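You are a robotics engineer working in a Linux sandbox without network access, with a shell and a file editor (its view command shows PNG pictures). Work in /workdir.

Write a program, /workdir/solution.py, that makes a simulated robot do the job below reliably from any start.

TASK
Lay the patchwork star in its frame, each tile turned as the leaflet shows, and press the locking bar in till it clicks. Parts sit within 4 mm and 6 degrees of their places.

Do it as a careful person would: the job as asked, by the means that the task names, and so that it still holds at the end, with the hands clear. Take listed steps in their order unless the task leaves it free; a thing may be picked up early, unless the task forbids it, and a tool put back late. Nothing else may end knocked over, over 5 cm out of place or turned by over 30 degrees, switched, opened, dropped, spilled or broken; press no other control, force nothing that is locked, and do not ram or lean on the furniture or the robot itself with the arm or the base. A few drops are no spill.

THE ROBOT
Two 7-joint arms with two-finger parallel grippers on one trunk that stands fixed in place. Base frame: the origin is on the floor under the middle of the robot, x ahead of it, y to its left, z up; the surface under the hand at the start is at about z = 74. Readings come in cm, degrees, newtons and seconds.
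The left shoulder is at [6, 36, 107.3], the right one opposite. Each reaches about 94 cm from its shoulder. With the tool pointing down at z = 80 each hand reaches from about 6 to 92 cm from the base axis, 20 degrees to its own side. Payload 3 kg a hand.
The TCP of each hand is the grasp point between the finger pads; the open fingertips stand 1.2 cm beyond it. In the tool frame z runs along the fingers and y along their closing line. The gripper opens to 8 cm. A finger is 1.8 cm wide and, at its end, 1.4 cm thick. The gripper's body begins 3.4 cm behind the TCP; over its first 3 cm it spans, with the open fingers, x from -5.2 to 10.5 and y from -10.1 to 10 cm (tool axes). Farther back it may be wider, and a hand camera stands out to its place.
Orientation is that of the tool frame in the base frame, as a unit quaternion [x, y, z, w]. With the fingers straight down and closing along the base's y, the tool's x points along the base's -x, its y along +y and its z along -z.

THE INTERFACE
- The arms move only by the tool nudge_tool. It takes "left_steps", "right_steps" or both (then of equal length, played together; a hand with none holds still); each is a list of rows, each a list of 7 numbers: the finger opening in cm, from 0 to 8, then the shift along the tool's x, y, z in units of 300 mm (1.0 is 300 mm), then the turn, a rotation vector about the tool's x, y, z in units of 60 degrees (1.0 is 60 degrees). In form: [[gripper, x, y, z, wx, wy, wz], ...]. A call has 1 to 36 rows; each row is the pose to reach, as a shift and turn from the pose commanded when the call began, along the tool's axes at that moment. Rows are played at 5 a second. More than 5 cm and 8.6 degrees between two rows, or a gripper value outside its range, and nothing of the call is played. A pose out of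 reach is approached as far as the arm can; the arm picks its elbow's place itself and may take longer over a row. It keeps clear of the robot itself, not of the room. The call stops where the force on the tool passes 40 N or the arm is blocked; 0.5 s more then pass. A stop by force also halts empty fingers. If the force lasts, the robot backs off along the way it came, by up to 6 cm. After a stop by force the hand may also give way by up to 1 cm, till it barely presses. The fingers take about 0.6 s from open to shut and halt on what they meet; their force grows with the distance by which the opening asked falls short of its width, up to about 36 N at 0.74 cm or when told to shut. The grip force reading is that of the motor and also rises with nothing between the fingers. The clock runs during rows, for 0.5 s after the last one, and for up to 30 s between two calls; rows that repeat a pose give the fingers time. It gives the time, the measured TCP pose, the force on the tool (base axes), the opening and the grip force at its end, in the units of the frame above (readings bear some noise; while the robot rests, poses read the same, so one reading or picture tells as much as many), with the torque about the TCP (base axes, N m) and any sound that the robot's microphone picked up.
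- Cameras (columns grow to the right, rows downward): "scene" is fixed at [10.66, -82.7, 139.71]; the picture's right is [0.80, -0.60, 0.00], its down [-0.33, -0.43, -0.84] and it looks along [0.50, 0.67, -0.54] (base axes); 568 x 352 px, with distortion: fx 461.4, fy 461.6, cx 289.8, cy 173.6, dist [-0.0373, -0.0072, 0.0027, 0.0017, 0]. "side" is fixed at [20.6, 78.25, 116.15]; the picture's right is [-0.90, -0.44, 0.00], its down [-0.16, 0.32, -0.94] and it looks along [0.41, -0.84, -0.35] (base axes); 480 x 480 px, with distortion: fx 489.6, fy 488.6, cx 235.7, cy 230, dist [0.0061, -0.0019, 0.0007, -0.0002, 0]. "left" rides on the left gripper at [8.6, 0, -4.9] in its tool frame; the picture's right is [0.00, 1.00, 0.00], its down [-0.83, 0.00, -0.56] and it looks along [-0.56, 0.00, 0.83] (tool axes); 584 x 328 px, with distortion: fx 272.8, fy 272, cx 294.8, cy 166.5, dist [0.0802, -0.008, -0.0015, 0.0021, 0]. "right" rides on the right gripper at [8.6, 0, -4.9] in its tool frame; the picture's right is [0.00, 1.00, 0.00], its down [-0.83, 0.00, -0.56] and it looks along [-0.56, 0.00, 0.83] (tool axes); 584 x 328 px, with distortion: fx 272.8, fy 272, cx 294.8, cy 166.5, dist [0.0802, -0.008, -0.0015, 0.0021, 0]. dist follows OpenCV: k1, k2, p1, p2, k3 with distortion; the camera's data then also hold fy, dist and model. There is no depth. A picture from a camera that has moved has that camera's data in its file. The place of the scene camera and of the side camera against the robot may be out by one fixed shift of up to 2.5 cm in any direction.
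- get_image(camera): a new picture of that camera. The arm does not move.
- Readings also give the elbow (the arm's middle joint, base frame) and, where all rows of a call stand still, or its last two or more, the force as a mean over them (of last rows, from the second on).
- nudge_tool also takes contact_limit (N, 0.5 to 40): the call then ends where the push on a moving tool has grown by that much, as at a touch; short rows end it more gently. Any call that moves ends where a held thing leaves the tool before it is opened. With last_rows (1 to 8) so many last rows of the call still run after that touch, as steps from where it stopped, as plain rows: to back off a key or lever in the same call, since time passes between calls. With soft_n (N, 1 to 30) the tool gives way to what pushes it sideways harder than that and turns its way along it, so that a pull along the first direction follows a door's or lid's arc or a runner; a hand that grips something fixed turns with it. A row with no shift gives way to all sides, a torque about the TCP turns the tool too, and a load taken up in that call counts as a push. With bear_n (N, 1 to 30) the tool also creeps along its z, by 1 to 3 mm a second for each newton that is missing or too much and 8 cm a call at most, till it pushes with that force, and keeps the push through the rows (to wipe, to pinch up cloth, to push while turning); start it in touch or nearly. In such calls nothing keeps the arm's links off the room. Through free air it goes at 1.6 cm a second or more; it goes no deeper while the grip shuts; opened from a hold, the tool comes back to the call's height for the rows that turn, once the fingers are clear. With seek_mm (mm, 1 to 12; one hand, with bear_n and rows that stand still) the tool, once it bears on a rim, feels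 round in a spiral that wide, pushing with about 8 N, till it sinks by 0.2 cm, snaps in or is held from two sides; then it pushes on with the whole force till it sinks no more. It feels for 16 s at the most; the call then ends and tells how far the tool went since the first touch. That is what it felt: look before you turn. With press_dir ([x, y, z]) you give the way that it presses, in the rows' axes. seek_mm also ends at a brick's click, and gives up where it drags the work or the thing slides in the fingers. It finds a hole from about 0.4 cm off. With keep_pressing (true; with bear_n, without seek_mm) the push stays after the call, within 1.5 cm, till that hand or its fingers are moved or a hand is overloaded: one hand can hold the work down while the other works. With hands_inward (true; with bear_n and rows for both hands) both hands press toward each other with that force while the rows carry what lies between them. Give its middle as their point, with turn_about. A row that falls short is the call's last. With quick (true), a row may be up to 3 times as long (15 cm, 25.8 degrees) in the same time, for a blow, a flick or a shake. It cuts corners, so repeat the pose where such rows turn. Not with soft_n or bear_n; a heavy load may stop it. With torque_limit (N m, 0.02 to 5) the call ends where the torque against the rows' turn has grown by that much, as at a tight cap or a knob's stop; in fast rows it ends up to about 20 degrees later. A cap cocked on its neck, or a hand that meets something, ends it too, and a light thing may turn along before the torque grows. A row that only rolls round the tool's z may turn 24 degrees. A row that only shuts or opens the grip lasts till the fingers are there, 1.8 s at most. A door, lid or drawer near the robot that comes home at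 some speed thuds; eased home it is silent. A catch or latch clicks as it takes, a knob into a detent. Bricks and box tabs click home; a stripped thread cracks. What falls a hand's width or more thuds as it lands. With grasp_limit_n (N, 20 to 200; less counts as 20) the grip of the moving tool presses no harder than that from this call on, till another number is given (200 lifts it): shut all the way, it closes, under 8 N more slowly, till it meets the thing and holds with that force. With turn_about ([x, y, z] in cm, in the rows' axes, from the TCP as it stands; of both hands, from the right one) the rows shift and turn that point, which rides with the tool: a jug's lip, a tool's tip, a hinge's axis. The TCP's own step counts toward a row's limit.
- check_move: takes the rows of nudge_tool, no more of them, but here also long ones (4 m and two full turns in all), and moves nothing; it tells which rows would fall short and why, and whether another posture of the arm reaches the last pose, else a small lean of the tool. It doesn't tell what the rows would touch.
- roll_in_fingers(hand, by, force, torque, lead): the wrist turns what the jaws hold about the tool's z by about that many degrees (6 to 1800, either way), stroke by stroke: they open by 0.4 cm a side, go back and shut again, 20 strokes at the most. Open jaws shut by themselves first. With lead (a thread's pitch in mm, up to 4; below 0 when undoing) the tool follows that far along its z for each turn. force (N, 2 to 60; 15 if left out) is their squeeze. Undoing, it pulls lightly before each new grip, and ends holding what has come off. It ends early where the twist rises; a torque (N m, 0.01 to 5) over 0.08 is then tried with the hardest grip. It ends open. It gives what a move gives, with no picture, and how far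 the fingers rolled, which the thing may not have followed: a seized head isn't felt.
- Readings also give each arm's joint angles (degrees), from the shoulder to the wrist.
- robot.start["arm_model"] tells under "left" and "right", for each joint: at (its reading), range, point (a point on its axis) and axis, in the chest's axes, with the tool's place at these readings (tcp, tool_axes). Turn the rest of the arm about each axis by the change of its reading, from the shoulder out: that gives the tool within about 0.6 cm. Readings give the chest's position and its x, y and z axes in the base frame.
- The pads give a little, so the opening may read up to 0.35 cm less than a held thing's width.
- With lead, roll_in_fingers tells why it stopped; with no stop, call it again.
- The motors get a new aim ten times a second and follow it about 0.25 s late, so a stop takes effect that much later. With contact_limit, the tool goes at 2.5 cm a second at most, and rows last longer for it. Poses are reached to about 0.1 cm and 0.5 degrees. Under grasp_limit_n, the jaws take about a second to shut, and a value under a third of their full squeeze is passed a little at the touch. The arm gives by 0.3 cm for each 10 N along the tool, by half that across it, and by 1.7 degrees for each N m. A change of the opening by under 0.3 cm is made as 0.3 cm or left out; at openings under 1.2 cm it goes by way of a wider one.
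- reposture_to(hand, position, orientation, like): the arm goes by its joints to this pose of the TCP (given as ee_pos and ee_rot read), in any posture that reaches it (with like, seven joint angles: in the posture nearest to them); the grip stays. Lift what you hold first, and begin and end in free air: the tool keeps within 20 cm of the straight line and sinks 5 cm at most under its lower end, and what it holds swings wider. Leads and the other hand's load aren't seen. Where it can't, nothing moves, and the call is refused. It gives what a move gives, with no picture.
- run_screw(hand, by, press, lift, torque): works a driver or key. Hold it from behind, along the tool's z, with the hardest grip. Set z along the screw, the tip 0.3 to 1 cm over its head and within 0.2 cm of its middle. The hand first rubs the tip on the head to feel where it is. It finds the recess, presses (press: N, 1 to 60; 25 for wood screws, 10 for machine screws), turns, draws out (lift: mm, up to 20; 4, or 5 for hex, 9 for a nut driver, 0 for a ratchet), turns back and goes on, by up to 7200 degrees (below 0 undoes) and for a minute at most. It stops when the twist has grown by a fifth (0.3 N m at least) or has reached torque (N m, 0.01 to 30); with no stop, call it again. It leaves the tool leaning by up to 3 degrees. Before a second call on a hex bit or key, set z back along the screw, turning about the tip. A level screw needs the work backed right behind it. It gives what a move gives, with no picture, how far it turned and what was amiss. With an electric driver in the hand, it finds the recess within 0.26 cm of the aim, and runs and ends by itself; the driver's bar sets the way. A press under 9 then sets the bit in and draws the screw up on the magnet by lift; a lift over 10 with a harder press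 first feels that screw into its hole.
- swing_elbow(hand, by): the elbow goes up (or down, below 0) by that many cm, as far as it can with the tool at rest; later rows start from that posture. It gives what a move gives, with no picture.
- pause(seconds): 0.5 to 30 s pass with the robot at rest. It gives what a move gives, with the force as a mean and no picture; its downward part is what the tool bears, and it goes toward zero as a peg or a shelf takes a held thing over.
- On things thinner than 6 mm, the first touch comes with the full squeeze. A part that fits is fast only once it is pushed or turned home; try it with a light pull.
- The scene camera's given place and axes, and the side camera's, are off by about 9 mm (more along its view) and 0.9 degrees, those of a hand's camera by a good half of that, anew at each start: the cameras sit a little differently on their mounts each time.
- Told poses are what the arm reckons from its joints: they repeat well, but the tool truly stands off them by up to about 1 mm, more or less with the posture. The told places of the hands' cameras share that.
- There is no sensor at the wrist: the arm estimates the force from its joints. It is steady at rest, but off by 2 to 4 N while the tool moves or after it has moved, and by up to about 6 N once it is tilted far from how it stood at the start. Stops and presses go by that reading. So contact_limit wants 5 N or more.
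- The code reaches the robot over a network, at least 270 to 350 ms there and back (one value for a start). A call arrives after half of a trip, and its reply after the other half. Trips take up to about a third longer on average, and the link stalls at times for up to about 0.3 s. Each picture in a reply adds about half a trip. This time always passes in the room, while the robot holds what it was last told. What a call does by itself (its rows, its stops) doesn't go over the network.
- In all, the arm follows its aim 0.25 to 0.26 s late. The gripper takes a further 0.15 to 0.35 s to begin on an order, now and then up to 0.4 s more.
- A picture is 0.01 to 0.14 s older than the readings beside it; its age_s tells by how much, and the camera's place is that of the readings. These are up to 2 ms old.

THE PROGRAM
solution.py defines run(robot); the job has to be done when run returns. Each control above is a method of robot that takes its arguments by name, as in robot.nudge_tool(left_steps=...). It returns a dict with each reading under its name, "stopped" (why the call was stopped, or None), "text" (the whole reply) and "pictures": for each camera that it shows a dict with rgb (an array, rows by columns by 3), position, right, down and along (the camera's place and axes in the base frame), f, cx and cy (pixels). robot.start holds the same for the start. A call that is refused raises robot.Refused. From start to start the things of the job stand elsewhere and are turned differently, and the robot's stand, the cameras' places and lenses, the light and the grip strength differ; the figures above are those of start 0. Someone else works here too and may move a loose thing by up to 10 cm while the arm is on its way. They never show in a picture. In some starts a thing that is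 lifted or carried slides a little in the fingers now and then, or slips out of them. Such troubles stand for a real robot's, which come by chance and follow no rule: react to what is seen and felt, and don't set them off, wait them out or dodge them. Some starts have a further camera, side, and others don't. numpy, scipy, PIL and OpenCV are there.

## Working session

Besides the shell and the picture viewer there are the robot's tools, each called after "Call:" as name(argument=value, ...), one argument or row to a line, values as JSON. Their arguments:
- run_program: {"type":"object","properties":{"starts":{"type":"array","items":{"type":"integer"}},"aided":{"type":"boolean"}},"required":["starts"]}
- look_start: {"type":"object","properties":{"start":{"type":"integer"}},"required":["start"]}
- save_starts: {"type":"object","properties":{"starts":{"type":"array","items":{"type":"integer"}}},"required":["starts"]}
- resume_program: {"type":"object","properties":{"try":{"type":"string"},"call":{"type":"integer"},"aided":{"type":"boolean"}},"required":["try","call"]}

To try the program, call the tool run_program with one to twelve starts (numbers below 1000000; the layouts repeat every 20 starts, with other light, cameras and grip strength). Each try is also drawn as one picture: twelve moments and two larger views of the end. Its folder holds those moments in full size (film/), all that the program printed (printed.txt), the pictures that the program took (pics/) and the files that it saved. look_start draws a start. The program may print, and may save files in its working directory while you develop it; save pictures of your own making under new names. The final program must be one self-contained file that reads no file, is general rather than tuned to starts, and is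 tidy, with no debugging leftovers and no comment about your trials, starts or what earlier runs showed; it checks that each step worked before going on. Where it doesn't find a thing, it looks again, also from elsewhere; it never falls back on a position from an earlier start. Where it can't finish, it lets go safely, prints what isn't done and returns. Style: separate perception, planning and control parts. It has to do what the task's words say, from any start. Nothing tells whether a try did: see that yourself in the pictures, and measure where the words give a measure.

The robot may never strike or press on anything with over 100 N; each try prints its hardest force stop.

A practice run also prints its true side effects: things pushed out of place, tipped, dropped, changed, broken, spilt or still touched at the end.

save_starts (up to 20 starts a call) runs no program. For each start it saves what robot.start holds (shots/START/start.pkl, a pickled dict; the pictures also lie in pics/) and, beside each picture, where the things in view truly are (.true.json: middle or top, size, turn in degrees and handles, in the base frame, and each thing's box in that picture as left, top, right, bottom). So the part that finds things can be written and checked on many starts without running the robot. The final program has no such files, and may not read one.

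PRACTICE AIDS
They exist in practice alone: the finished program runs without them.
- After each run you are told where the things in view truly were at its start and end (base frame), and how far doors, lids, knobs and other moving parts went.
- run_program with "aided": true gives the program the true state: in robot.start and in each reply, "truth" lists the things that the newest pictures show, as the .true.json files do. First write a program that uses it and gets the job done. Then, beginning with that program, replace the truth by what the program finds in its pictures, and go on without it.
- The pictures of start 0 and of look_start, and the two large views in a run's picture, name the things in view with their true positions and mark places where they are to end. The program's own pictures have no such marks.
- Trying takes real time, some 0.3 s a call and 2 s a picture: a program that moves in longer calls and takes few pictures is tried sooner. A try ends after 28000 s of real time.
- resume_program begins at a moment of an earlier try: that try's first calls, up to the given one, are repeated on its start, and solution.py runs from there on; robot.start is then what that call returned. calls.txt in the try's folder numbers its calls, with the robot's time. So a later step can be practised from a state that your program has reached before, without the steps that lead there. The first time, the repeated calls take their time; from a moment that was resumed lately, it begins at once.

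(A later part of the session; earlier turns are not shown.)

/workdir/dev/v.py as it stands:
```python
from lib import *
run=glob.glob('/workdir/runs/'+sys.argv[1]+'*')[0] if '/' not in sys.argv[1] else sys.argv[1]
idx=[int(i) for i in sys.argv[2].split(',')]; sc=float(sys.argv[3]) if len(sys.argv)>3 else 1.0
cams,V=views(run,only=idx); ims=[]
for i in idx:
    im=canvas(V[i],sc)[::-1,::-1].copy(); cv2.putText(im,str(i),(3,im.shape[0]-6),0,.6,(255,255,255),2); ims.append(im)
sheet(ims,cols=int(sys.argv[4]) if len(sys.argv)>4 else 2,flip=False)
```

Call:
run_program(
  starts=[20,21,22,24,25,26,27,28,30,39],
)

```text
start 20: the program ran to its end; ended at 986 s after 557 calls; force stops 0; side effects: none; picture: runs/019_start20/film.png
truly, at the start (base frame, cm): plain tile middle [49.3, 6.5, 74.9], turned 13.0 degrees; star point tile middle [68.9, 9.8, 75.9], turned 87.0 degrees; star point tile middle [78.3, -43.2, 75.9], turned -36.0 degrees; plain tile middle [53.6, 23.0, 75.9], turned 122.0 degrees; star point tile middle [84.4, 26.8, 75.4], turned 94.0 degrees; pinwheel tile middle [51.7, -7.7, 75.7], turned -95.0 degrees; pinwheel tile middle [69.6, 33.9, 75.9], turned 125.0 degrees; star point tile middle [75.9, -25.9, 75.9], turned -4.0 degrees; star point tile middle [80.9, 17.7, 75.9], turned -157.0 degrees; pinwheel tile middle [68.4, 26.7, 75.9], turned 84.0 degrees; pinwheel tile middle [66.1, -41.3, 75.9], turned -159.0 degrees; star point tile middle [67.2, -25.9, 75.9], turned 175.0 degrees; plain tile middle [78.1, -32.4, 75.9], turned 75.0 degrees; star point tile middle [73.0, 19.6, 75.9], turned 69.0 degrees; star point tile middle [67.4, -33.9, 75.9], turned 3.0 degrees; plain tile middle [59.3, -34.8, 75.9], turned -168.0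 degrees
truly, at the end (base frame, cm): plain tile middle [73.9, -2.1, 76.7], turned -90.0 degrees; star point tile middle [73.9, -6.5, 76.7], turned 90.0 degrees; star point tile middle [69.4, -15.5, 76.7], turned 0.0 degrees; plain tile middle [60.6, -2.1, 76.7], turned 0.0 degrees; star point tile middle [60.6, -6.6, 76.7], turned 0.0 degrees; pinwheel tile middle [69.5, -11.0, 76.7], turned 0.0 degrees; pinwheel tile middle [65.0, -6.5, 76.7], turned -180.0 degrees; star point tile middle [60.6, -11.0, 76.7], turned -90.0 degrees; star point tile middle [65.0, -15.3, 76.7], turned 90.0 degrees; pinwheel tile middle [65.0, -10.9, 76.7], turned -90.0 degrees; pinwheel tile middle [69.5, -6.6, 76.7], turned 90.0 degrees; star point tile middle [73.9, -11.1, 76.7], turned 180.0 degrees; plain tile middle [60.5, -15.4, 76.7], turned 0.0 degrees; star point tile middle [65.0, -2.1, 76.7], turned -180.0 degrees; star point tile middle [69.5, -2.2, 76.7], turned -90.0 degrees; plain tile middle [73.9, -15.6, 76.7], turned -90.0 degrees
The star is laid and the bar has clicked home.

start 21: the program ran to its end; ended at 979 s after 545 calls; force stops 0; side effects: none; picture: runs/019_start21/film.png
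truly, at the start (base frame, cm): plain tile middle [46.7, 26.2, 75.8], turned 54.0 degrees; star point tile middle [62.5, 13.3, 75.9], turned 1.0 degrees; star point tile middle [70.7, -36.7, 75.9], turned -94.0 degrees; plain tile middle [55.8, 13.3, 75.9], turned 8.0 degrees; star point tile middle [62.0, 21.1, 75.9], turned 3.0 degrees; pinwheel tile middle [46.0, -17.7, 75.6], turned 16.0 degrees; pinwheel tile middle [79.2, 25.0, 75.5], turned -132.0 degrees; star point tile middle [70.9, -20.9, 75.9], turned -4.0 degrees; star point tile middle [60.7, 36.9, 75.9], turned -117.0 degrees; pinwheel tile middle [69.4, 37.9, 75.9], turned -104.0 degrees; pinwheel tile middle [62.1, -37.0, 75.9], turned -176.0 degrees; star point tile middle [64.3, -20.0, 75.9], turned 119.0 degrees; plain tile middle [72.7, -28.4, 75.9], turned -164.0 degrees; star point tile middle [68.3, 29.4, 75.9], turned 34.0 degrees; star point tile middle [63.8, -29.7, 75.9], turned 141.0 degrees; plain tile middle [54.6, -34.3, 75.9], turned -17.0 degrees
truly, at the end (base frame, cm): plain tile middle [55.6, -10.4, 76.7], turned 1.0 degrees; star point tile middle [68.7, -1.3, 76.7], turned 90.0 degrees; star point tile middle [55.3, -1.6, 76.7], turned 1.0 degrees; plain tile middle [68.7, 3.2, 76.7], turned -89.0 degrees; star point tile middle [68.7, -5.7, 76.7], turned -179.0 degrees; pinwheel tile middle [59.9, -5.8, 76.7], turned -90.0 degrees; pinwheel tile middle [59.9, -1.3, 76.7], turned -180.0 degrees; star point tile middle [60.0, -10.4, 76.7], turned 90.0 degrees; star point tile middle [59.9, 3.1, 76.7], turned -179.0 degrees; pinwheel tile middle [64.3, -5.7, 76.7], turned 0.0 degrees; pinwheel tile middle [64.3, -1.3, 76.7], turned 90.0 degrees; star point tile middle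 [64.3, 3.1, 76.7], turned -89.0 degrees; plain tile middle [68.8, -10.3, 76.7], turned -90.0 degrees; star point tile middle [64.4, -10.1, 76.7], turned 0.0 degrees; star point tile middle [55.5, -6.0, 76.7], turned -89.0 degrees; plain tile middle [55.4, 2.9, 76.7], turned 0.0 degrees
the star tile of row 1, place 2: the tile was not where it had been seen
The star is laid and the bar has clicked home.

start 22: the program ran to its end; ended at 1036 s after 595 calls; force stops 0; side effects: none; picture: runs/019_start22/film.png
truly, at the start (base frame, cm): plain tile middle [54.0, -10.0, 74.9], turned 61.0 degrees; star point tile middle [72.5, 13.3, 75.9], turned 1.0 degrees; star point tile middle [83.5, -30.9, 75.9], turned 176.0 degrees; plain tile middle [58.1, 28.7, 75.9], turned 118.0 degrees; star point tile middle [74.8, 38.5, 75.9], turned -141.0 degrees; pinwheel tile middle [58.9, -32.9, 75.9], turned -9.0 degrees; pinwheel tile middle [69.0, 31.2, 75.9], turned 168.0 degrees; star point tile middle [80.9, -20.9, 75.9], turned -4.0 degrees; star point tile middle [78.0, 21.7, 75.9], turned 23.0 degrees; pinwheel tile middle [69.5, 20.7, 75.9], turned 5.0 degrees; pinwheel tile middle [72.1, -37.0, 75.9], turned -176.0 degrees; star point tile middle [73.9, -21.2, 75.9], turned -67.0 degrees; plain tile middle [88.4, -39.5, 75.6], turned -172.0 degrees; star point tile middle [80.2, 11.7, 75.9], turned 38.0 degrees; star point tile middle [77.6, -29.5, 75.9], turned 92.0 degrees; plain tile middle [54.0, -24.3, 74.9], turned -104.0 degrees
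truly, at the end (base frame, cm): plain tile middle [79.0, 2.9, 76.7], turned 180.0 degrees; star point tile middle [79.1, -1.5, 76.7], turned 90.0 degrees; star point tile middle [74.6, 2.9, 76.7], turned -90.0 degrees; plain tile middle [65.7, 3.0, 76.7], turned 0.0 degrees; star point tile middle [70.2, 3.0, 76.7], turned 180.0 degrees; pinwheel tile middle [74.6, -1.6, 76.7], turned 90.0 degrees; pinwheel tile middle [70.1, -5.8, 76.7], turned -90.0 degrees; star point tile middle [65.7, -5.8, 76.7], turned -90.0 degrees; star point tile middle [70.0, -10.3, 76.7], turned 90.0 degrees; pinwheel tile middle [70.2, -1.4, 76.7], turned 180.0 degrees; pinwheel tile middle [74.5, -6.0, 76.7], turned 0.0 degrees; star point tile middle [79.0, -5.9, 76.7], turned 179.0 degrees; plain tile middle [65.6, -10.2, 76.7], turned -90.0 degrees; star point tile middle [65.8, -1.4, 76.7], turned 0.0 degrees; star point tile middle [74.4, -10.5, 76.7], turned 0.0 degrees; plain tile middle [78.8, -10.4, 76.7], turned 180.0 degrees
The star is laid and the bar has clicked home.

start 24: the program ran to its end; ended at 1073 s after 567 calls; force stops 0; side effects: none; picture: runs/019_start24/film.png
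truly, at the start (base frame, cm): plain tile middle [45.3, 0.7, 75.5], turned -118.0 degrees; star point tile middle [59.1, 23.3, 75.9], turned -51.0 degrees; star point tile middle [70.7, -26.7, 75.9], turned -94.0 degrees; plain tile middle [51.8, 42.1, 75.9], turned 126.0 degrees; star point tile middle [66.3, 47.5, 75.9], turned 25.0 degrees; pinwheel tile middle [44.6, -10.6, 74.9], turned 3.0 degrees; pinwheel tile middle [65.6, 32.4, 75.9], turned -155.0 degrees; star point tile middle [70.9, -10.9, 75.9], turned -4.0 degrees; star point tile middle [74.8, 46.7, 75.9], turned 119.0 degrees; pinwheel tile middle [71.9, 24.4, 75.9], turned -155.0 degrees; pinwheel tile middle [64.7, -23.4, 75.9], turned 1.0 degrees; star point tile middle [63.4, -14.6, 75.9], turned -12.0 degrees; plain tile middle [73.4, -18.5, 75.9], turned 5.0 degrees; star point tile middle [77.7, 32.2, 75.8], turned 48.0 degrees; star point tile middle [77.8, -28.7, 75.8], turned -141.0 degrees; plain tile middle [55.2, -26.1, 75.9], turned -29.0 degrees
truly, at the end (base frame, cm): plain tile middle [69.0, 12.7, 76.7], turned 90.0 degrees; star point tile middle [69.1, 3.9, 76.7], turned -179.0 degrees; star point tile middle [60.1, 12.6, 76.7], turned -180.0 degrees; plain tile middle [69.1, -0.6, 76.7], turned -1.0 degrees; star point tile middle [64.6, 12.7, 76.7], turned -90.0 degrees; pinwheel tile middle [64.6, 8.3, 76.7], turned 90.0 degrees; pinwheel tile middle [64.7, 3.8, 76.7], turned 1.0 degrees; star point tile middle [60.2, -0.7, 76.7], turned 90.0 degrees; star point tile middle [64.6, -0.7, 76.7], turned 0.0 degrees; pinwheel tile middle [60.2, 3.8, 76.7], turned -90.0 degrees; pinwheel tile middle [60.2, 8.2, 76.7], turned -180.0 degrees; star point tile middle [69.0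, 8.3, 76.7], turned 90.0 degrees; plain tile middle [55.7, 12.6, 76.7], turned 90.0 degrees; star point tile middle [55.8, 3.8, 76.7], turned -90.0 degrees; star point tile middle [55.8, 8.2, 76.7], turned 0.0 degrees; plain tile middle [55.7, -0.6, 76.7], turned -90.0 degrees
the plain tile of row 1, place 1: the tile slipped out of the fingers
the locking bar: it slipped out of the fingers
The star is laid and the bar has clicked home.

start 25: the program ran to its end; ended at 957 s after 544 calls; force stops 0; side effects: none; picture: runs/019_start25/film.png
truly, at the start (base frame, cm): plain tile middle [45.5, 26.0, 75.5], turned 50.0 degrees; star point tile middle [61.4, 24.4, 75.9], turned -180.0 degrees; star point tile middle [74.1, -28.2, 75.9], turned 63.0 degrees; plain tile middle [54.4, 26.1, 75.9], turned 117.0 degrees; star point tile middle [69.3, 37.8, 75.9], turned -87.0 degrees; pinwheel tile middle [46.5, 3.2, 75.7], turned 27.0 degrees; pinwheel tile middle [59.6, 38.8, 75.9], turned 179.0 degrees; star point tile middle [70.9, -10.9, 75.9], turned -4.0 degrees; star point tile middle [76.6, 31.4, 75.9], turned 51.0 degrees; pinwheel tile middle [63.3, 31.2, 75.9], turned -177.0 degrees; pinwheel tile middle [59.9, -29.6, 75.9], turned 94.0 degrees; star point tile middle [62.2, -10.9, 75.9], turned 175.0 degrees; plain tile middle [70.9, -18.8, 75.9], turned -178.0 degrees; star point tile middle [66.3, 45.7, 75.9], turned -66.0 degrees; star point tile middle [64.5, -17.5, 75.9], turned 108.0 degrees; plain tile middle [51.5, -19.5, 75.9], turned -103.0 degrees
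truly, at the end (base frame, cm): plain tile middle [55.9, -0.8, 76.7], turned 0.0 degrees; star point tile middle [69.1, 3.9, 76.7], turned -180.0 degrees; star point tile middle [55.9, 3.7, 76.7], turned -90.0 degrees; plain tile middle [69.0, 12.8, 76.7], turned -180.0 degrees; star point tile middle [64.6, 12.8, 76.7], turned -90.0 degrees; pinwheel tile middle [64.7, 8.3, 76.7], turned 90.0 degrees; pinwheel tile middle [60.2, 8.3, 76.7], turned -180.0 degrees; star point tile middle [60.3, -0.7, 76.7], turned 90.0 degrees; star point tile middle [55.8, 8.3, 76.7], turned 0.0 degrees; pinwheel tile middle [64.7, 3.9, 76.7], turned 0.0 degrees; pinwheel tile middle [60.3, 3.7, 76.7], turned -90.0 degrees; star point tile middle [69.1, 8.4, 76.7], turned 90.0 degrees; plain tile middle [55.8, 12.7, 76.7], turned -90.0 degrees; star point tile middle [64.7, -0.5, 76.7], turned 0.0 degrees; star point tile middle [60.2, 12.7, 76.7], turned -180.0 degrees; plain tile middle [69.1, -0.5, 76.7], turned 0.0 degrees
the star tile of row 1, place 2: the tile was not where it had been seen
The star is laid and the bar has clicked home.

start 26: the program ran to its end; ended at 1006 s after 562 calls; force stops 0; side effects: none; picture: runs/019_start26/film.png
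truly, at the start (base frame, cm): plain tile middle [49.0, 0.2, 74.9], turned 158.0 degrees; star point tile middle [67.5, 8.3, 75.9], turned 1.0 degrees; star point tile middle [82.6, -42.5, 75.8], turned 118.0 degrees; plain tile middle [60.9, 6.1, 75.9], turned 44.0 degrees; star point tile middle [73.5, 30.7, 75.9], turned 66.0 degrees; pinwheel tile middle [50.4, -35.4, 75.5], turned 66.0 degrees; pinwheel tile middle [69.4, 22.8, 75.9], turned -60.0 degrees; star point tile middle [75.9, -25.9, 75.9], turned -4.0 degrees; star point tile middle [69.5, 15.1, 75.9], turned 16.0 degrees; pinwheel tile middle [77.1, 13.0, 75.9], turned 10.0 degrees; pinwheel tile middle [67.1, -42.0, 75.9], turned -176.0 degrees; star point tile middle [67.2, -25.9, 75.9], turned 175.0 degrees; plain tile middle [77.8, -33.1, 75.9], turned 66.0 degrees; star point tile middle [76.7, 20.2, 75.9], turned -9.0 degrees; star point tile middle [65.7, -35.6, 75.9], turned -86.0 degrees; plain tile middle [55.3, -46.5, 75.9], turned -71.0 degrees
truly, at the end (base frame, cm): plain tile middle [73.9, -2.2, 76.7], turned -92.0 degrees; star point tile middle [69.1, -15.3, 76.7], turned -2.0 degrees; star point tile middle [60.4, -10.6, 76.7], turned -92.0 degrees; plain tile middle [73.5, -15.5, 76.7], turned 88.0 degrees; star point tile middle [65.1, -1.9, 76.7], turned 178.0 degrees; pinwheel tile middle [69.4, -6.5, 76.7], turned 88.0 degrees; pinwheel tile middle [65.0, -6.3, 76.7], turned 178.0 degrees; star point tile middle [60.6, -6.2, 76.7], turned -2.0 degrees; star point tile middle [64.7, -15.2, 76.7], turned 88.0 degrees; pinwheel tile middle [64.8, -10.8, 76.7], turned -92.0 degrees; pinwheel tile middle [69.2, -10.9, 76.7], turned -2.0 degrees; star point tile middle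 [73.6, -11.0, 76.7], turned 178.0 degrees; plain tile middle [60.7, -1.8, 76.7], turned 88.0 degrees; star point tile middle [73.7, -6.6, 76.7], turned 88.0 degrees; star point tile middle [69.5, -2.1, 76.7], turned -92.0 degrees; plain tile middle [60.2, -15.1, 76.7], turned -1.0 degrees
The star is laid and the bar has clicked home.

start 27: the program ran to its end; ended at 1072 s after 605 calls; force stops 0; side effects: none; picture: runs/019_start27/film.png
truly, at the start (base frame, cm): plain tile middle [54.1, 6.4, 74.9], turned -43.0 degrees; star point tile middle [80.7, 11.0, 75.9], turned 60.0 degrees; star point tile middle [80.7, -36.7, 75.9], turned -94.0 degrees; plain tile middle [60.3, 21.8, 75.9], turned 54.0 degrees; star point tile middle [88.4, 22.8, 75.6], turned 41.0 degrees; pinwheel tile middle [63.2, -31.9, 75.9], turned -43.0 degrees; pinwheel tile middle [88.6, 33.3, 75.6], turned -17.0 degrees; star point tile middle [79.8, -21.4, 75.9], turned -3.0 degrees; star point tile middle [70.1, 10.4, 75.9], turned -8.0 degrees; pinwheel tile middle [68.1, 36.4, 75.9], turned -120.0 degrees; pinwheel tile middle [87.6, -36.2, 75.8], turned 72.0 degrees; star point tile middle [70.2, -22.5, 75.9], turned -145.0 degrees; plain tile middle [80.9, -28.8, 75.9], turned -178.0 degrees; star point tile middle [76.2, 25.3, 75.9], turned -8.0 degrees; star point tile middle [72.2, -38.0, 75.9], turned -140.0 degrees; plain tile middle [55.8, -19.3, 75.6], turned -148.0 degrees
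truly, at the end (base frame, cm): plain tile middle [78.9, 2.7, 76.7], turned 90.0 degrees; star point tile middle [65.7, -1.6, 76.7], turned 0.0 degrees; star point tile middle [74.6, -10.6, 76.7], turned 0.0 degrees; plain tile middle [65.7, -10.4, 76.7], turned -90.0 degrees; star point tile middle [65.7, -6.0, 76.7], turned -90.0 degrees; pinwheel tile middle [74.5, -1.7, 76.7], turned 90.0 degrees; pinwheel tile middle [70.1, -1.6, 76.7], turned 180.0 degrees; star point tile middle [70.1, -10.7, 76.7], turned 90.0 degrees; star point tile middle [78.9, -6.1, 76.7], turned 180.0 degrees; pinwheel tile middle [74.5, -6.1, 76.7], turned 0.0 degrees; pinwheel tile middle [70.1, -6.3, 76.7], turned -90.0 degrees; star point tile middle [79.0, -1.7, 76.7], turned 90.0 degrees; plain tile middle [79.0, -10.7, 76.7], turned -90.0 degrees; star point tile middle [70.1, 2.8, 76.7], turned 180.0 degrees; star point tile middle [74.5, 2.8, 76.7], turned -90.0 degrees; plain tile middle [65.6, 2.8, 76.7], turned -90.0 degrees
the pinwheel tile of row 3, place 3: seen from near, the grip had no room
the plain tile of row 4, place 1: the tile slipped out of the fingers
The star is laid and the bar has clicked home.

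start 28: the program ran to its end; ended at 1018 s after 581 calls; force stops 0; side effects: none; picture: runs/019_start28/film.png
truly, at the start (base frame, cm): plain tile middle [46.6, 14.8, 75.7], turned 134.0 degrees; star point tile middle [67.3, 22.3, 75.9], turned 111.0 degrees; star point tile middle [77.7, -43.1, 75.8], turned -117.0 degrees; plain tile middle [43.9, -6.6, 74.9], turned 26.0 degrees; star point tile middle [57.9, 22.2, 75.9], turned 143.0 degrees; pinwheel tile middle [47.7, -36.2, 75.9], turned -48.0 degrees; pinwheel tile middle [74.4, 38.0, 75.9], turned 82.0 degrees; star point tile middle [71.3, -22.1, 75.9], turned 99.0 degrees; star point tile middle [74.7, 24.6, 75.9], turned 143.0 degrees; pinwheel tile middle [61.1, 30.9, 75.9], turned -64.0 degrees; pinwheel tile middle [61.6, -37.8, 75.9], turned 5.0 degrees; star point tile middle [58.6, -20.3, 75.9], turned -115.0 degrees; plain tile middle [77.7, -32.8, 75.8], turned -110.0 degrees; star point tile middle [66.1, 37.8, 75.9], turned -172.0 degrees; star point tile middle [66.4, -28.9, 75.9], turned -99.0 degrees; plain tile middle [44.9, -17.6, 75.4], turned 34.0 degrees
truly, at the end (base frame, cm): plain tile middle [55.7, 2.8, 76.7], turned 91.0 degrees; star point tile middle [64.6, -10.4, 76.7], turned 0.0 degrees; star point tile middle [55.7, -1.6, 76.7], turned 1.0 degrees; plain tile middle [69.0, 2.9, 76.7], turned -89.0 degrees; star point tile middle [69.0, -5.9, 76.7], turned -180.0 degrees; pinwheel tile middle [60.2, -6.2, 76.7], turned -89.0 degrees; pinwheel tile middle [64.5, -1.5, 76.7], turned 90.0 degrees; star point tile middle [60.1, 2.8, 76.7], turned 180.0 degrees; star point tile middle [55.7, -6.0, 76.7], turned -89.0 degrees; pinwheel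 tile middle [64.6, -5.9, 76.7], turned 0.0 degrees; pinwheel tile middle [60.1, -1.8, 76.7], turned -180.0 degrees; star point tile middle [68.9, -1.5, 76.7], turned 90.0 degrees; plain tile middle [55.7, -10.4, 76.7], turned -89.0 degrees; star point tile middle [64.5, 2.9, 76.7], turned -90.0 degrees; star point tile middle [60.2, -10.6, 76.7], turned 90.0 degrees; plain tile middle [69.1, -10.3, 76.7], turned 91.0 degrees
the plain tile of row 4, place 4: seen from near, the grip had no room
the plain tile of row 4, place 4: seen from near, the grip had no room
the plain tile of row 4, place 4: seen from near, the grip had no room
the plain tile of row 4, place 4: seen from near, the grip had no room
the plain tile of row 4, place 4: seen from near, the grip had no room
the plain tile of row 4, place 4: seen from near, the grip had no room
the plain tile of row 4, place 4: seen from near, the grip had no room
the plain tile of row 4, place 4: seen from near, the grip had no room
the plain tile of row 4, place 4: seen from near, the grip had no room
The star is laid and the bar has clicked home.

start 30: the program ran to its end; ended at 976 s after 559 calls; force stops 0; side effects: none; picture: runs/019_start30/film.png
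truly, at the start (base frame, cm): plain tile middle [44.8, -12.8, 74.9], turned 7.0 degrees; star point tile middle [77.9, 24.8, 75.8], turned -125.0 degrees; star point tile middle [77.1, -35.5, 75.9], turned -65.0 degrees; plain tile middle [51.6, 14.3, 75.9], turned 155.0 degrees; star point tile middle [68.9, 13.4, 75.9], turned 108.0 degrees; pinwheel tile middle [45.1, 0.9, 75.5], turned -123.0 degrees; pinwheel tile middle [64.2, 32.8, 75.9], turned 127.0 degrees; star point tile middle [70.9, -20.9, 75.9], turned -4.0 degrees; star point tile middle [70.6, 21.2, 75.9], turned -4.0 degrees; pinwheel tile middle [72.1, 39.3, 75.8], turned 156.0 degrees; pinwheel tile middle [62.1, -37.0, 75.9], turned -176.0 degrees; star point tile middle [59.5, -25.7, 75.9], turned -20.0 degrees; plain tile middle [70.3, -38.4, 75.9], turned -96.0 degrees; star point tile middle [60.3, 14.3, 75.9], turned -10.0 degrees; star point tile middle [77.9, -44.2, 75.7], turned 179.0 degrees; plain tile middle [45.0, -6.3, 75.4], turned -100.0 degrees
truly, at the end (base frame, cm): plain tile middle [69.1, -10.6, 76.7], turned -90.0 degrees; star point tile middle [55.8, -6.1, 76.7], turned -90.0 degrees; star point tile middle [60.2, 2.7, 76.7], turned -180.0 degrees; plain tile middle [55.7, 2.8, 76.7], turned -180.0 degrees; star point tile middle [69.0, -6.1, 76.7], turned 180.0 degrees; pinwheel tile middle [64.6, -1.6, 76.7], turned 89.0 degrees; pinwheel tile middle [64.6, -6.1, 76.7], turned 0.0 degrees; star point tile middle [60.2, -10.6, 76.7], turned 90.0 degrees; star point tile middle [64.6, 2.8, 76.7], turned -90.0 degrees; pinwheel tile middle [60.2, -6.2, 76.7], turned -90.0 degrees; pinwheel tile middle [60.2, -1.7, 76.7], turned 179.0 degrees; star point tile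 middle [64.7, -10.6, 76.7], turned 0.0 degrees; plain tile middle [55.8, -10.7, 76.7], turned -90.0 degrees; star point tile middle [69.0, -1.6, 76.7], turned 90.0 degrees; star point tile middle [55.8, -1.7, 76.7], turned 0.0 degrees; plain tile middle [69.0, 2.8, 76.7], turned 0.0 degrees
The star is laid and the bar has clicked home.

start 39: the program ran to its end; ended at 1037 s after 634 calls; force stops 1, the hardest at 40 N; side effects: none; picture: runs/019_start39/film.png
truly, at the start (base frame, cm): plain tile middle [43.9, 24.3, 74.9], turned 147.0 degrees; star point tile middle [60.5, 17.2, 75.9], turned 178.0 degrees; star point tile middle [76.4, -33.1, 75.9], turned -84.0 degrees; plain tile middle [52.8, 34.3, 75.9], turned -30.0 degrees; star point tile middle [62.0, 26.1, 75.9], turned 3.0 degrees; pinwheel tile middle [52.4, -38.4, 75.9], turned -113.0 degrees; pinwheel tile middle [69.9, 17.3, 75.9], turned -87.0 degrees; star point tile middle [70.9, -15.9, 75.9], turned -4.0 degrees; star point tile middle [79.3, 31.2, 75.4], turned -99.0 degrees; pinwheel tile middle [68.6, 23.3, 75.9], turned 84.0 degrees; pinwheel tile middle [62.1, -32.0, 75.9], turned -176.0 degrees; star point tile middle [62.2, -15.9, 75.9], turned 175.0 degrees; plain tile middle [70.9, -23.8, 75.9], turned -178.0 degrees; star point tile middle [71.2, 32.2, 75.9], turned -61.0 degrees; star point tile middle [60.1, -24.5, 75.9], turned 69.0 degrees; plain tile middle [49.9, -16.3, 75.9], turned 174.0 degrees
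truly, at the end (base frame, cm): plain tile middle [68.9, -5.3, 76.7], turned -89.0 degrees; star point tile middle [63.7, 3.5, 76.7], turned 91.0 degrees; star point tile middle [54.2, 7.8, 76.7], turned -180.0 degrees; plain tile middle [52.8, 34.3, 75.9], turned -30.0 degrees; star point tile middle [58.6, 7.9, 76.7], turned -90.0 degrees; pinwheel tile middle [41.6, 2.4, 74.9], turned -149.0 degrees; pinwheel tile middle [58.5, -1.1, 76.7], turned -86.0 degrees; star point tile middle [59.1, -5.5, 76.7], turned 94.0 degrees; star point tile middle [79.3, 31.2, 75.4], turned -98.0 degrees; pinwheel tile middle [58.7, 3.3, 76.7], turned 94.0 degrees; pinwheel tile middle [64.5, -1.1, 76.7], turned 0.0 degrees; star point tile middle [68.9, -0.9, 76.7], turned -179.0 degrees; plain tile middle [52.2, 16.2, 75.9], turned -92.0 degrees; star point tile middle [43.2, 10.1, 74.9], turned 30.0 degrees; star point tile middle [64.1, -5.5, 76.7], turned 0.0 degrees; plain tile middle [68.8, 8.0, 76.7], turned -90.0 degrees
the pinwheel tile of row 2, place 3: the tile was not where it had been seen
the star tile of row 4, place 2: the tile slipped out of the fingers
Not done: the star tile of row 4, place 2 is not in its place; the star tile of row 4, place 3 is not in its place; the plain tile of row 4, place 4 is not in its place; the locking bar has not clicked home.
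```

View /workdir/runs/019_start39/film.png

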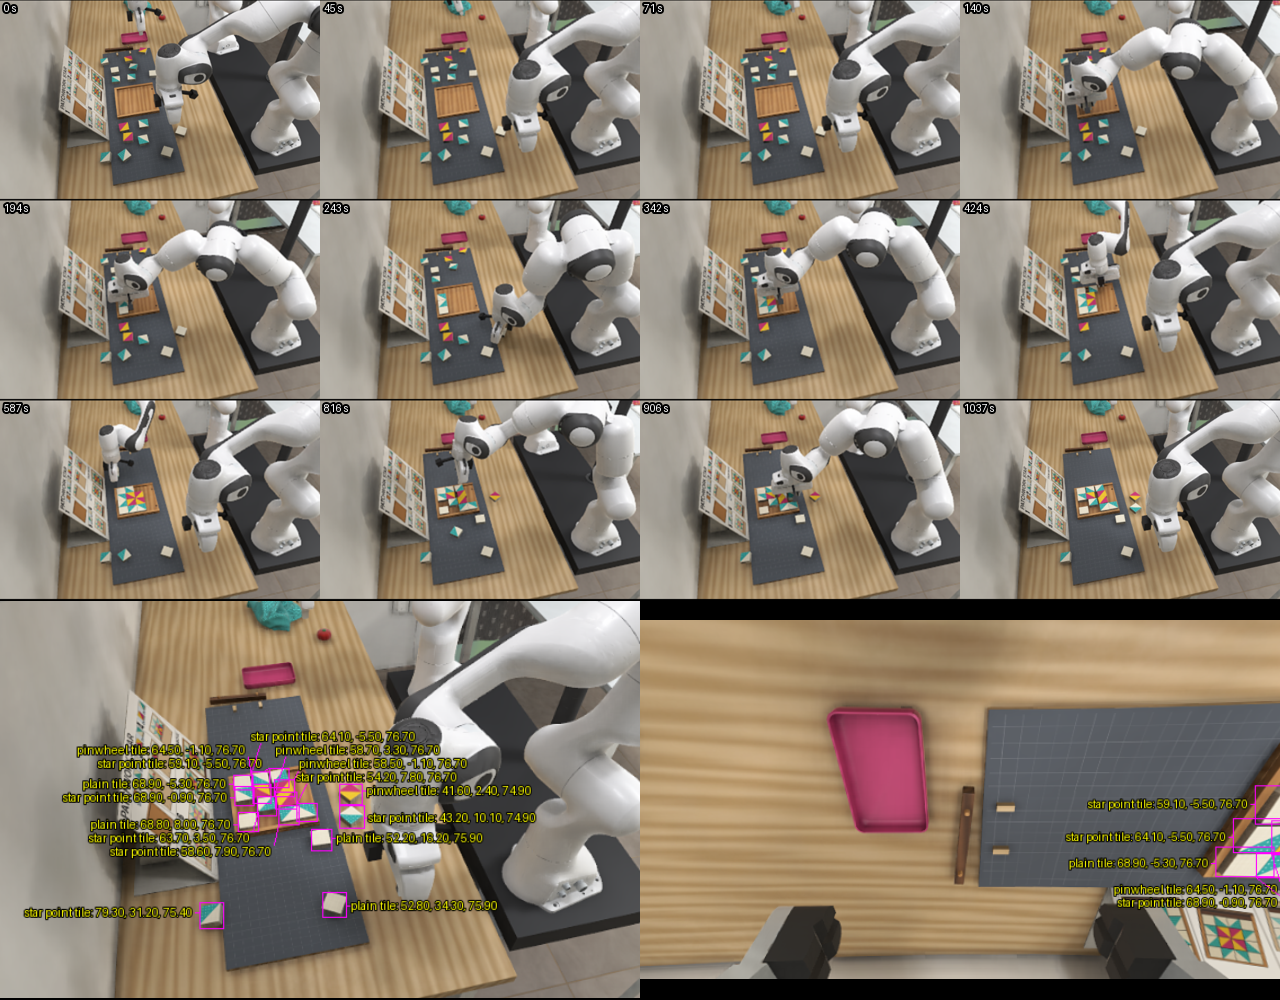

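```bash
cd /workdir; grep -n "PRINT\|force on\|overload" runs/019_start39/log.txt | cut -c1-200; L=$(grep -n "bring_tile ======== the star tile of row 4, place 2" runs/019_start39/log.txt | head -1 | cut -d: -f1); sed -n "$L,\$p" runs/019_start39/log.txt | head -60 | cut -c1-230
```

```text
234:PRINT the pinwheel tile of row 2, place 3: the tile was not where it had been seen
482:PRINT the star tile of row 4, place 2: the tile slipped out of the fingers
577:  #503 850s r (59.49 -5.51 78.86 y90 t0) e [ 4.49 -0.01  0.  ] 0.4 F [-0.1  1.5  0.9] gap 0.80/0.0 q7 -36/63 stopped in row 4 (right hand): the force on the tool passed its limit at 40 N (the read
607:  #531 894s l (53.55 2.98 77.85 y-90 t0) e [0.12 0.02 1.08] 0.5 F [-1.  -2.4 -0.2] gap 4.33/3.5 q7 -43/-54 stopped in row 5 (left hand): the force on the tool changed by as much as was asked; the 
614:  #537 901s l (53.55 2.99 77.85 y-90 t0) e [-0.06 -0.02  1.  ] 0.3 F [-2.  -2.5  1.4] gap 4.33/3.5 q7 -43/-55 stopped in row 5 (left hand): the force on the tool changed by as much as was asked; t
621:  #543 908s l (53.55 3.00 77.85 y-90 t0) e [-0.05 -0.01  1.  ] 0.3 F [-1.9 -1.8  1.4] gap 4.33/3.5 q7 -43/-55 stopped in row 5 (left hand): the force on the tool changed by as much as was asked; t
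654:  #572 950s l (53.56 2.94 77.85 y-90 t0) e [0.05 0.11 0.99] 0.3 F [-2.7  0.3  1.7] gap 4.33/3.5 q7 -40/-55 stopped in row 5 (left hand): the force on the tool changed by as much as was asked; the 
661:  #578 958s l (53.56 2.95 77.85 y-90 t0) e [ 0.03 -0.01  0.97] 0.4 F [-0.8 -0.1  0.1] gap 4.32/3.5 q7 -40/-54 stopped in row 5 (left hand): the force on the tool changed by as much as was asked; t
668:  #584 966s l (53.57 2.94 78.32 y-90 t1) e [-0.08 -0.01  0.49] 0.6 F [-2.2 -2.3  0.3] gap 4.32/3.5 q7 -40/-55 stopped in row 6 (left hand): the force on the tool changed by as much as was asked; t
701:  #613 1009s l (53.57 2.91 77.85 y-90 t0) e [-0.11  0.03  1.01] 0.1 F [-2.6 -0.9 -1. ] gap 4.33/3.5 q7 -37/-55 stopped in row 5 (left hand): the force on the tool changed by as much as was asked; 
708:  #619 1016s l (53.57 2.92 77.85 y-90 t0) e [ 0.04 -0.    0.98] 0.1 F [-2.  -0.9  0.6] gap 4.33/3.5 q7 -38/-55 stopped in row 5 (left hand): the force on the tool changed by as much as was asked; 
715:  #625 1023s l (53.57 2.91 77.85 y-90 t0) e [-0.05  0.05  1.01] 0.1 F [-2.5 -1.1  0.5] gap 4.33/3.5 q7 -38/-55 stopped in row 5 (left hand): the force on the tool changed by as much as was asked; 
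725:PRINT Not done: the star tile of row 4, place 2 is not in its place; the star tile of row 4, place 3 is not in its place; the plain tile of row 4, place 4 is not in its place; the locking bar has 
bring_tile ======== the star tile of row 4, place 2
  #402 654s r (45.00 -45.00 104.02 y0 t0) e [-0.04 -0.04  0.04] 0.2 F [ 0.9 -0.7 -0.2] gap 8.01/8.0 q7 -27/13  
  #404 659s l (71.23 32.24 81.19 y-151 t0) e [-0.02  0.01 -0.03] 0.4 F [-3.1 -3.7  0.8] gap 5.70/5.7 q7 -143/-148  
approach -> left star (71.23 32.24 75.94 y-61.4 t0.0) cost 0.0 open 5.7 grip [0.   0.   0.75]
  #405 pic 75 left
update_tiles -> sta(71.20 32.20 75.91 y-61.6 t0.0) sta(79.27 31.19 75.50 y-99.2 t13.8)
  #406 661s l (71.20 32.20 81.16 y-152 t0) e [0.   0.05 0.02] 0.5 F [-3.1 -3.6  0.6] gap 5.70/5.7 q7 -143/-148  
  #407 664s l (71.20 32.20 76.66 y-152 t0) e [0.01 0.01 0.01] 0.5 F [-1.4 -0.3 -0.4] gap 5.70/5.7 q7 -143/-148  
  #408 665s l (71.20 32.20 76.66 y-152 t0) e [0.01 0.02 0.02] 0.5 F [-1.6 -0.2 -0.1] gap 4.33/3.5 q7 -143/-148  
  #409 667s l (71.20 32.20 80.17 y-152 t0) e [-0.03  0.06 -0.05] 0.5 F [-2.  -1.6 -1.6] gap 4.33/3.5 q7 -143/-148  
  #410 pic 76 left
measure_held -> [-0.05  0.    0.75] z-axis [-0.  0. -1.] x-axis [ 0.  1. -0.] was [0.   0.   0.75] z-axis [-0.  0. -1.] x-axis [ 0.  1. -0.]
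  #412 670s l (53.56 2.86 80.20 y-90 t0) e [ 5.75  9.57 -0.04] 20.0 F [-1.4 -1.3  1.3] gap 3.50/3.5 q7 -84/-86 stopped in row 7 (left hand): the held thing left the tool; the commanded pose is now the measured one 
  #413 672s l (59.31 12.43 83.16 y-110 t0) e [-0.04  0.   -0.05] 0.1 F [-1.1 -1.4 -0.8] gap 3.50/3.5 q7 -84/-86  
  #415 674s l (59.48 12.90 95.01 y-110 t12) e [-0.06 -0.03  0.05] 0.3 F [-3.5  0.4  0.8] gap 7.99/8.0 q7 -74/-84  
  #416 pic 77 left
update_tiles -> sta(68.94 3.63 76.72 y90.5 t0.0)
PRINT the star tile of row 4, place 2: the tile slipped out of the fingers
bring_tile ======== the star tile of row 4, place 2
drag 
  #418 679s l (68.94 3.63 81.32 y-90 t0) e [-0.04  0.09 -0.04] 0.5 F [-1.9 -2.3 -0.6] gap 0.00/0.0 q7 -61/-62  
  #419 681s l (68.94 3.63 78.82 y-90 t0) e [ 0.01 -0.03  0.04] 0.4 F [-1.8 -2.2 -0.7] gap 0.00/0.0 q7 -62/-62  
  #420 683s l (68.94 3.63 78.82 y-90 t0) e [ 0.01 -0.03  0.04] 0.2 F [-4.3 -0.7  4.3] gap 0.00/0.0 q7 -62/-62  
  #421 688s l (63.95 3.57 78.86 y-90 t0) e [ 0.31  0.1  -0.05] 0.4 F [ 2.8 -0.8  5.8] gap 0.00/0.0 q7 -60/-60  
  #422 689s l (64.26 3.67 81.81 y-90 t0) e [-0.35 -0.06 -0.41] 0.3 F [-2.  -0.9  0.2] gap 0.00/0.0 q7 -60/-60  
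  #424 691s l (63.94 4.10 94.92 y-90 t12) e [0.03 0.03 0.1 ] 0.2 F [-2.3  0.1 -0.6] gap 7.97/8.0 q7 -54/-59  
  #425 pic 78 left
update_tiles -> sta(65.03 3.53 76.72 y89.3 t0.0) pla(51.93 7.86 76.71 y-2.5 t0.0) pin(56.22 3.37 76.71 y179.4 t0.0)
bring_tile ======== the star tile of row 4, place 2
  #427 699s l (51.93 7.86 82.61 y177 t0) e [ 0.   -0.06  0.04] 0.3 F [-1.5 -0.6  0.5] gap 5.68/5.7 q7 -142/-151  
approach -> left plain (51.93 7.86 76.71 y-2.5 t0.0) cost 11.6 open 5.7 grip [0.  0.  1.4]
  #428 pic 79 left
update_tiles -> pla(51.86 7.84 76.68 y-2.4 t0.0) pin(56.20 3.32 76.67 y179.3 t0.0)
  #429 701s l (51.86 7.84 82.58 y178 t0) e [-0.01 -0.02  0.09] 0.2 F [-1.1 -0.6  1.1] gap 5.68/5.7 q7 -142/-151  
  #430 704s l (51.86 7.84 78.08 y178 t0) e [ 0.02 -0.03  0.07] 0.2 F [-3.  -4.  -1.3] gap 5.68/5.7 q7 -140/-151  
  #431 706s l (51.86 7.84 78.08 y178 t0) e [ 0.02 -0.02  0.08] 0.2 F [-2.6 -3.9 -1.2] gap 4.30/3.5 q7 -140/-151  
  #432 707s l (51.86 7.84 80.82 y178 t0) e [-0.02 -0.03  0.07] 0.2 F [-2.7 -2.9 -0.5] gap 4.30/3.5 q7 -141/-151  
  #433 pic 80 left
measure_held -> [-0.02  0.    1.4 ] z-axis [-0.  0. -1.] x-axis [ 1. -0. -0.] was [0.  0.  1.4] z-axis [-0.  0. -1.] x-axis [ 1. -0. -0.]
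  #434 pic 81 left
measure_held -> [-0.03  0.    1.4 ] z-axis [-0.  0. -1.] x-axis [ 1. -0. -0.] was [-0.02  0.    1.4 ] z-axis [-0.  0. -1.] x-axis [ 1. -0. -0.]
set_aside 
  #436 710s l (52.18 16.11 80.82 y178 t0) e [ 0.02 -0.02  0.09] 0.3 F [-2.6 -0.6 -0.8] gap 4.30/3.5 q7 -150/-159  
  #437 713s l (52.18 16.11 77.37 y178 t0) e [-0.01  0.03  0.09] 0.3 F [-0.7 -2.7 -1.2] gap 4.28/3.5 q7 -148/-159  
  #438 714s l (52.18 16.11 77.37 y178 t0) e [-0.    0.03  0.1 ] 0.3 F [-0.7 -2.5 -0.9] gap 5.00/5.0 q7 -148/-159  
  #439 716s l (52.18 16.11 81.37 y178 t0) e [0.02 0.02 0.04] 0.3 F [-1.8 -2.  -0.2] gap 5.00/5.0 q7 -150/-159  
bring_tile ======== the star tile of row 4, place 2
drag 
  #441 721s l (56.20 3.32 81.27 y179 t0) e [-0.02 -0.05  0.02] 0.3 F [-2.8 -0.6  0.1] gap 0.00/0.0 q7 -139/-147  
  #442 724s l (56.20 3.32 78.77 y179 t0) e [-0.    0.04  0.06] 0.2 F [-2.2  0.5 -0.5] gap 0.00/0.0 q7 -138/-148  
  #443 725s l (56.20 3.32 78.77 y179 t0) e [-0.    0.04  0.06] 0.1 F [-4.1  1.9  3.9] gap 0.00/0.0 q7 -138/-148  
  #444 730s l (52.68 -0.20 78.83 y179 t0) e [0.08 0.01 0.02] 0.3 F [ 1.3 -0.7  6.1] gap 0.00/0.0 q7 -132/-143  
  #445 732s l (52.76 -0.19 81.85 y179 t0) e [-0.05 -0.06 -0.2 ] 0.2 F [-2.1 -1.8 -0.9] gap 0.00/0.0 q7 -134/-143  
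  #448 739s l (45.00 45.00 104.02 y0 t0) e [-0.08 -0.06  0.1 ] 0.3 F [-0.9 -0.7  0.4] gap 8.01/8.0 q7 -12/-13  
  #450 743s r (52.19 -0.23 94.87 y0 t12) e [-0.17  0.06  0.05] 0.3 F [1.  0.1 0.1] gap 8.01/8.0 q7 51/-37  
  #451 pic 82 right
update_tiles -> sta(64.99 3.47 76.72 y88.8 t0.0) pla(52.18 16.16 75.92 y-1.8 t0.0) pin(54.35 2.12 76.71 y-161.2 t0.0)
bring_tile ======== the star tile of row 4, place 2
  #453 748s r (56.51 3.41 82.04 y31 t34) e [-0.01 -0.    0.01] 0.3 F [1.4 0.2 1.6] gap 6.49/6.5 q7 21/-7  
approach -> right pinwheel (54.35 2.12 76.71 y-161.2 t0.0) cost 16.8 open 6.5 grip [ 0.  -0.   1.6]
```

```bash
cd /workdir; python3 dev/v.py runs/019_start39 77,78,82,83 1 2; sed -n '560,582p' runs/019_start39/log.txt | cut -c1-330
```

```text
update_tiles -> pla(52.24 16.18 75.91 y-2.4 t0.0) sta(59.00 3.70 77.59 y89.9 t17.6) sta(64.49 -5.50 76.74 y0.4 t0.0) pin(41.57 2.45 74.91 y-148.3 t0.0) sta(64.55 21.16 75.91 y-38.3 t0.0)
bring_tile ======== the star tile of row 4, place 2
drag 
  #488 818s l (59.00 3.70 82.23 y180 t0) e [-0.03 -0.01 -0.05] 0.4 F [-0.3 -2.8 -0.1] gap 0.00/0.0 q7 -138/-148  
  #489 820s l (59.00 3.70 79.73 y180 t0) e [ 0.01  0.01 -0.05] 0.4 F [-0.6 -1.4 -0.6] gap 0.00/0.0 q7 -137/-148  
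  #490 822s l (59.00 3.70 79.73 y180 t0) e [ 0.04  0.02 -0.89] 0.3 F [-1.2 -1.   0.3] gap 0.00/0.0 q7 -137/-148  
  #491 826s l (54.04 3.69 78.84 y180 t0) e [-0.04 -0.   -1.08] 0.4 F [-1.7 -0.9  1.1] gap 0.00/0.0 q7 -133/-146  
  #492 828s l (54.00 3.69 80.76 y180 t0) e [-0.04  0.   -0.05] 0.4 F [-2.8 -2.1  1.5] gap 0.00/0.0 q7 -134/-146  
  #494 830s l (54.49 3.68 95.78 y180 t12) e [-0.05 -0.05  0.01] 0.3 F [-2.7 -0.5  1.1] gap 7.99/8.0 q7 -132/-144  
  #495 pic 88 left
update_tiles -> pla(52.25 16.21 75.90 y-2.1 t0.0) sta(64.49 -5.50 76.74 y0.4 t0.0) pin(41.58 2.46 74.91 y-148.8 t0.0)
bring_tile ======== the star tile of row 4, place 2
drag 
  #498 840s l (45.00 45.00 104.02 y0 t0) e [-0.09 -0.06  0.04] 0.3 F [-1.  -3.7  0.6] gap 7.99/8.0 q7 -15/-13  
  #500 844s r (64.49 -5.50 81.34 y90 t0) e [ 0.14 -0.09 -0.07] 0.6 F [ 1.   0.6 -0.4] gap 0.00/0.0 q7 -36/63  
  #501 847s r (64.49 -5.50 78.84 y90 t0) e [-0.01  0.03  0.07] 0.3 F [ 0.4  1.  -0.7] gap 0.00/0.0 q7 -36/63  
  #502 848s r (64.49 -5.50 78.84 y90 t0) e [-0.    0.02  0.02] 0.3 F [-2.4 -0.9  5.8] gap 0.00/0.0 q7 -36/63  
  #503 850s r (59.49 -5.51 78.86 y90 t0) e [ 4.49 -0.01  0.  ] 0.4 F [-0.1  1.5  0.9] gap 0.80/0.0 q7 -36/63 stopped in row 4 (right hand): the force on the tool passed its limit at 40 N (the readings are from after the 
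  #504 852s r (63.98 -5.52 81.86 y90 t0) e [ 0.    0.   -0.04] 0.4 F [-0.2 -0.5  0.4] gap 0.00/0.0 q7 -37/63  
  #506 854s r (59.49 -6.02 94.93 y90 t12) e [-0.08  0.04 -0.  ] 0.5 F [1.  1.6 0.1] gap 8.01/8.0 q7 -36/60  
  #507 pic 89 right
update_tiles -> 
bring_tile ======== the star tile of row 4, place 2
```

View /workdir/view/sheet.png

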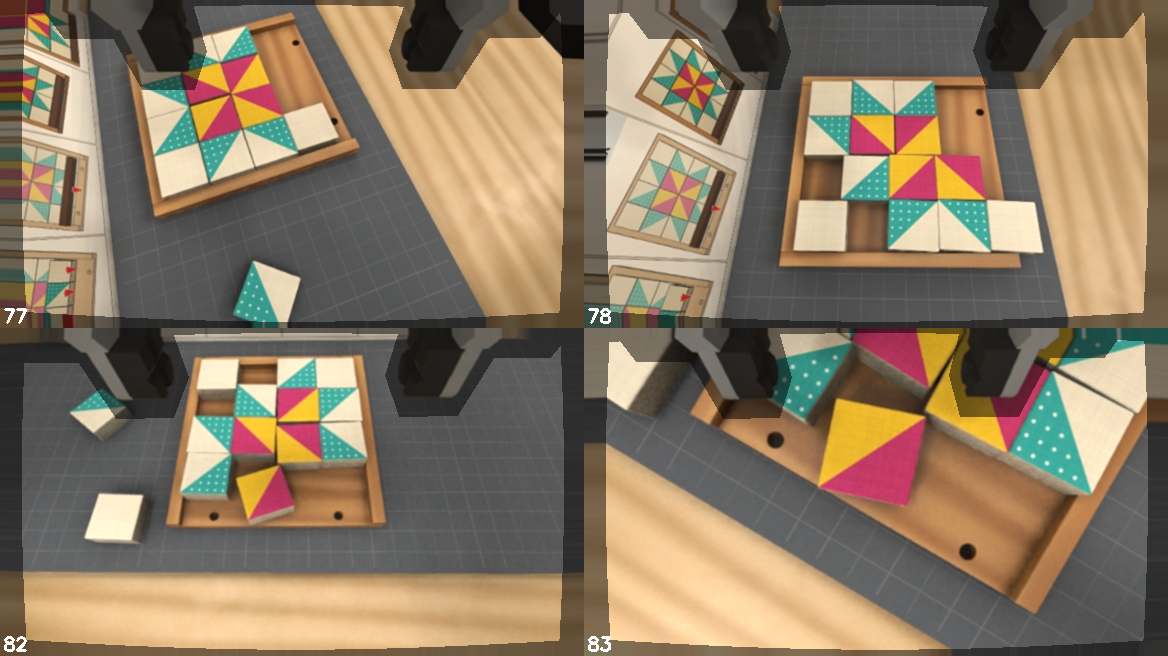

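```bash
cd /workdir; L=$(grep -n "bring_tile ======== the plain tile of row 4, place 4" runs/019_start28/log.txt | head -1 | cut -d: -f1); sed -n "$L,\$p" runs/019_start28/log.txt | grep "^approach\|^update\|check" | head -32 | cut -c1-200; grep -h "^review" runs/019*/log.txt; grep -B8 "had no room" runs/019_start27/log.txt | cut -c1-200
```

```text
approach -> right plain (77.69 -32.85 75.79 y69.0 t20.8) cost 2.3 open 5.1 grip [0.   0.   0.95]
update_tiles -> pla(77.78 -32.88 75.75 y70.1 t20.3)
update_tiles -> pla(77.54 -33.17 76.80 y68.5 t17.7)
approach -> right plain (77.54 -33.17 76.80 y68.5 t17.7) cost 0.6 open 5.7 grip [0.   0.   0.86]
update_tiles -> pla(77.77 -32.90 75.77 y69.7 t20.5)
update_tiles -> pla(77.53 -33.19 76.83 y68.6 t18.1)
approach -> right plain (77.53 -33.19 76.83 y68.6 t18.1) cost 0.6 open 5.7 grip [0.   0.   0.86]
update_tiles -> pla(77.81 -32.86 75.78 y69.9 t20.7)
update_tiles -> pla(77.53 -33.19 76.83 y68.5 t18.0)
approach -> right plain (77.53 -33.19 76.83 y68.5 t18.0) cost 0.6 open 5.7 grip [0.   0.   0.86]
update_tiles -> pla(77.78 -32.90 75.78 y70.0 t20.5)
update_tiles -> pla(77.57 -33.18 76.80 y68.5 t17.8)
approach -> right plain (77.57 -33.18 76.80 y68.5 t17.8) cost 0.6 open 5.7 grip [0.   0.   0.86]
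update_tiles -> pla(77.78 -32.89 75.78 y70.2 t20.6)
update_tiles -> pla(77.52 -33.17 76.84 y68.7 t18.0)
approach -> right plain (77.52 -33.17 76.84 y68.7 t18.0) cost 0.6 open 5.7 grip [0.   0.   0.86]
update_tiles -> pla(77.80 -32.90 75.77 y69.9 t20.5)
update_tiles -> pla(77.57 -33.13 76.68 y68.5 t17.7)
approach -> right plain (77.57 -33.13 76.68 y68.5 t17.7) cost 0.6 open 5.7 grip [0.   0.   0.86]
update_tiles -> pla(77.78 -32.91 75.78 y70.1 t20.8)
update_tiles -> pla(77.53 -33.18 76.83 y68.6 t18.0)
approach -> right plain (77.53 -33.18 76.83 y68.6 t18.0) cost 0.6 open 5.7 grip [0.   0.   0.86]
update_tiles -> pla(77.78 -32.90 75.78 y70.0 t20.6)
update_tiles -> pla(77.52 -33.16 76.82 y68.6 t18.2)
approach -> right plain (77.52 -33.16 76.82 y68.6 t18.2) cost 0.6 open 5.7 grip [0.   0.   0.86]
update_tiles -> pla(77.82 -32.91 75.78 y70.0 t20.7)
update_tiles -> pla(77.70 -32.89 75.79 y69.4 t19.1)
approach -> right plain (77.70 -32.89 75.79 y69.4 t19.1) cost 2.3 open 5.7 grip [0.   0.   1.05]
update_tiles -> pla(77.85 -32.87 75.76 y70.0 t19.7)
approach -> right bar (64.37 -44.04 76.75 y0.0 t0.5) cost 0.0 open 2.8 grip [1.5 0.  1.7]
review -> []
review -> []
review -> []
review -> []
review -> []
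review -> []
review -> []
review -> []
review -> []
review -> []
review -> []
review -> []
review -> []
review -> []
review -> []
review -> []
review -> []
review -> []
  #331 571s l (45.00 45.00 103.95 y0 t0) e [-0.08 -0.04  0.04] 0.3 F [-4.2  0.8 -0.2] gap 7.96/8.0 q7 -22/-13  
  #333 576s r (86.63 -38.68 80.61 y-109 t34) e [-0.03  0.05 -0.1 ] 0.3 F [-1.4  0.4  1. ] gap 6.10/6.1 q7 81/-94  
approach -> right pinwheel (87.46 -36.30 75.83 y70.8 t22.3) cost 14.5 open 6.1 grip [-0.12  0.38  0.97]
  #334 pic 61 right
update_tiles -> pin(87.48 -36.23 75.85 y71.1 t22.6)
  #336 580s r (84.67 -33.08 93.53 y-49 t0) e [ 0.01  0.03 -0.03] 0.3 F [-1.  -0.3 -0.6] gap 8.00/8.0 q7 49/-51  
  #337 pic 62 right
update_tiles -> sta(79.66 -21.44 75.86 y-3.2 t0.0) pin(87.47 -36.24 75.83 y71.4 t22.5)
PRINT the pinwheel tile of row 3, place 3: seen from near, the grip had no room
```

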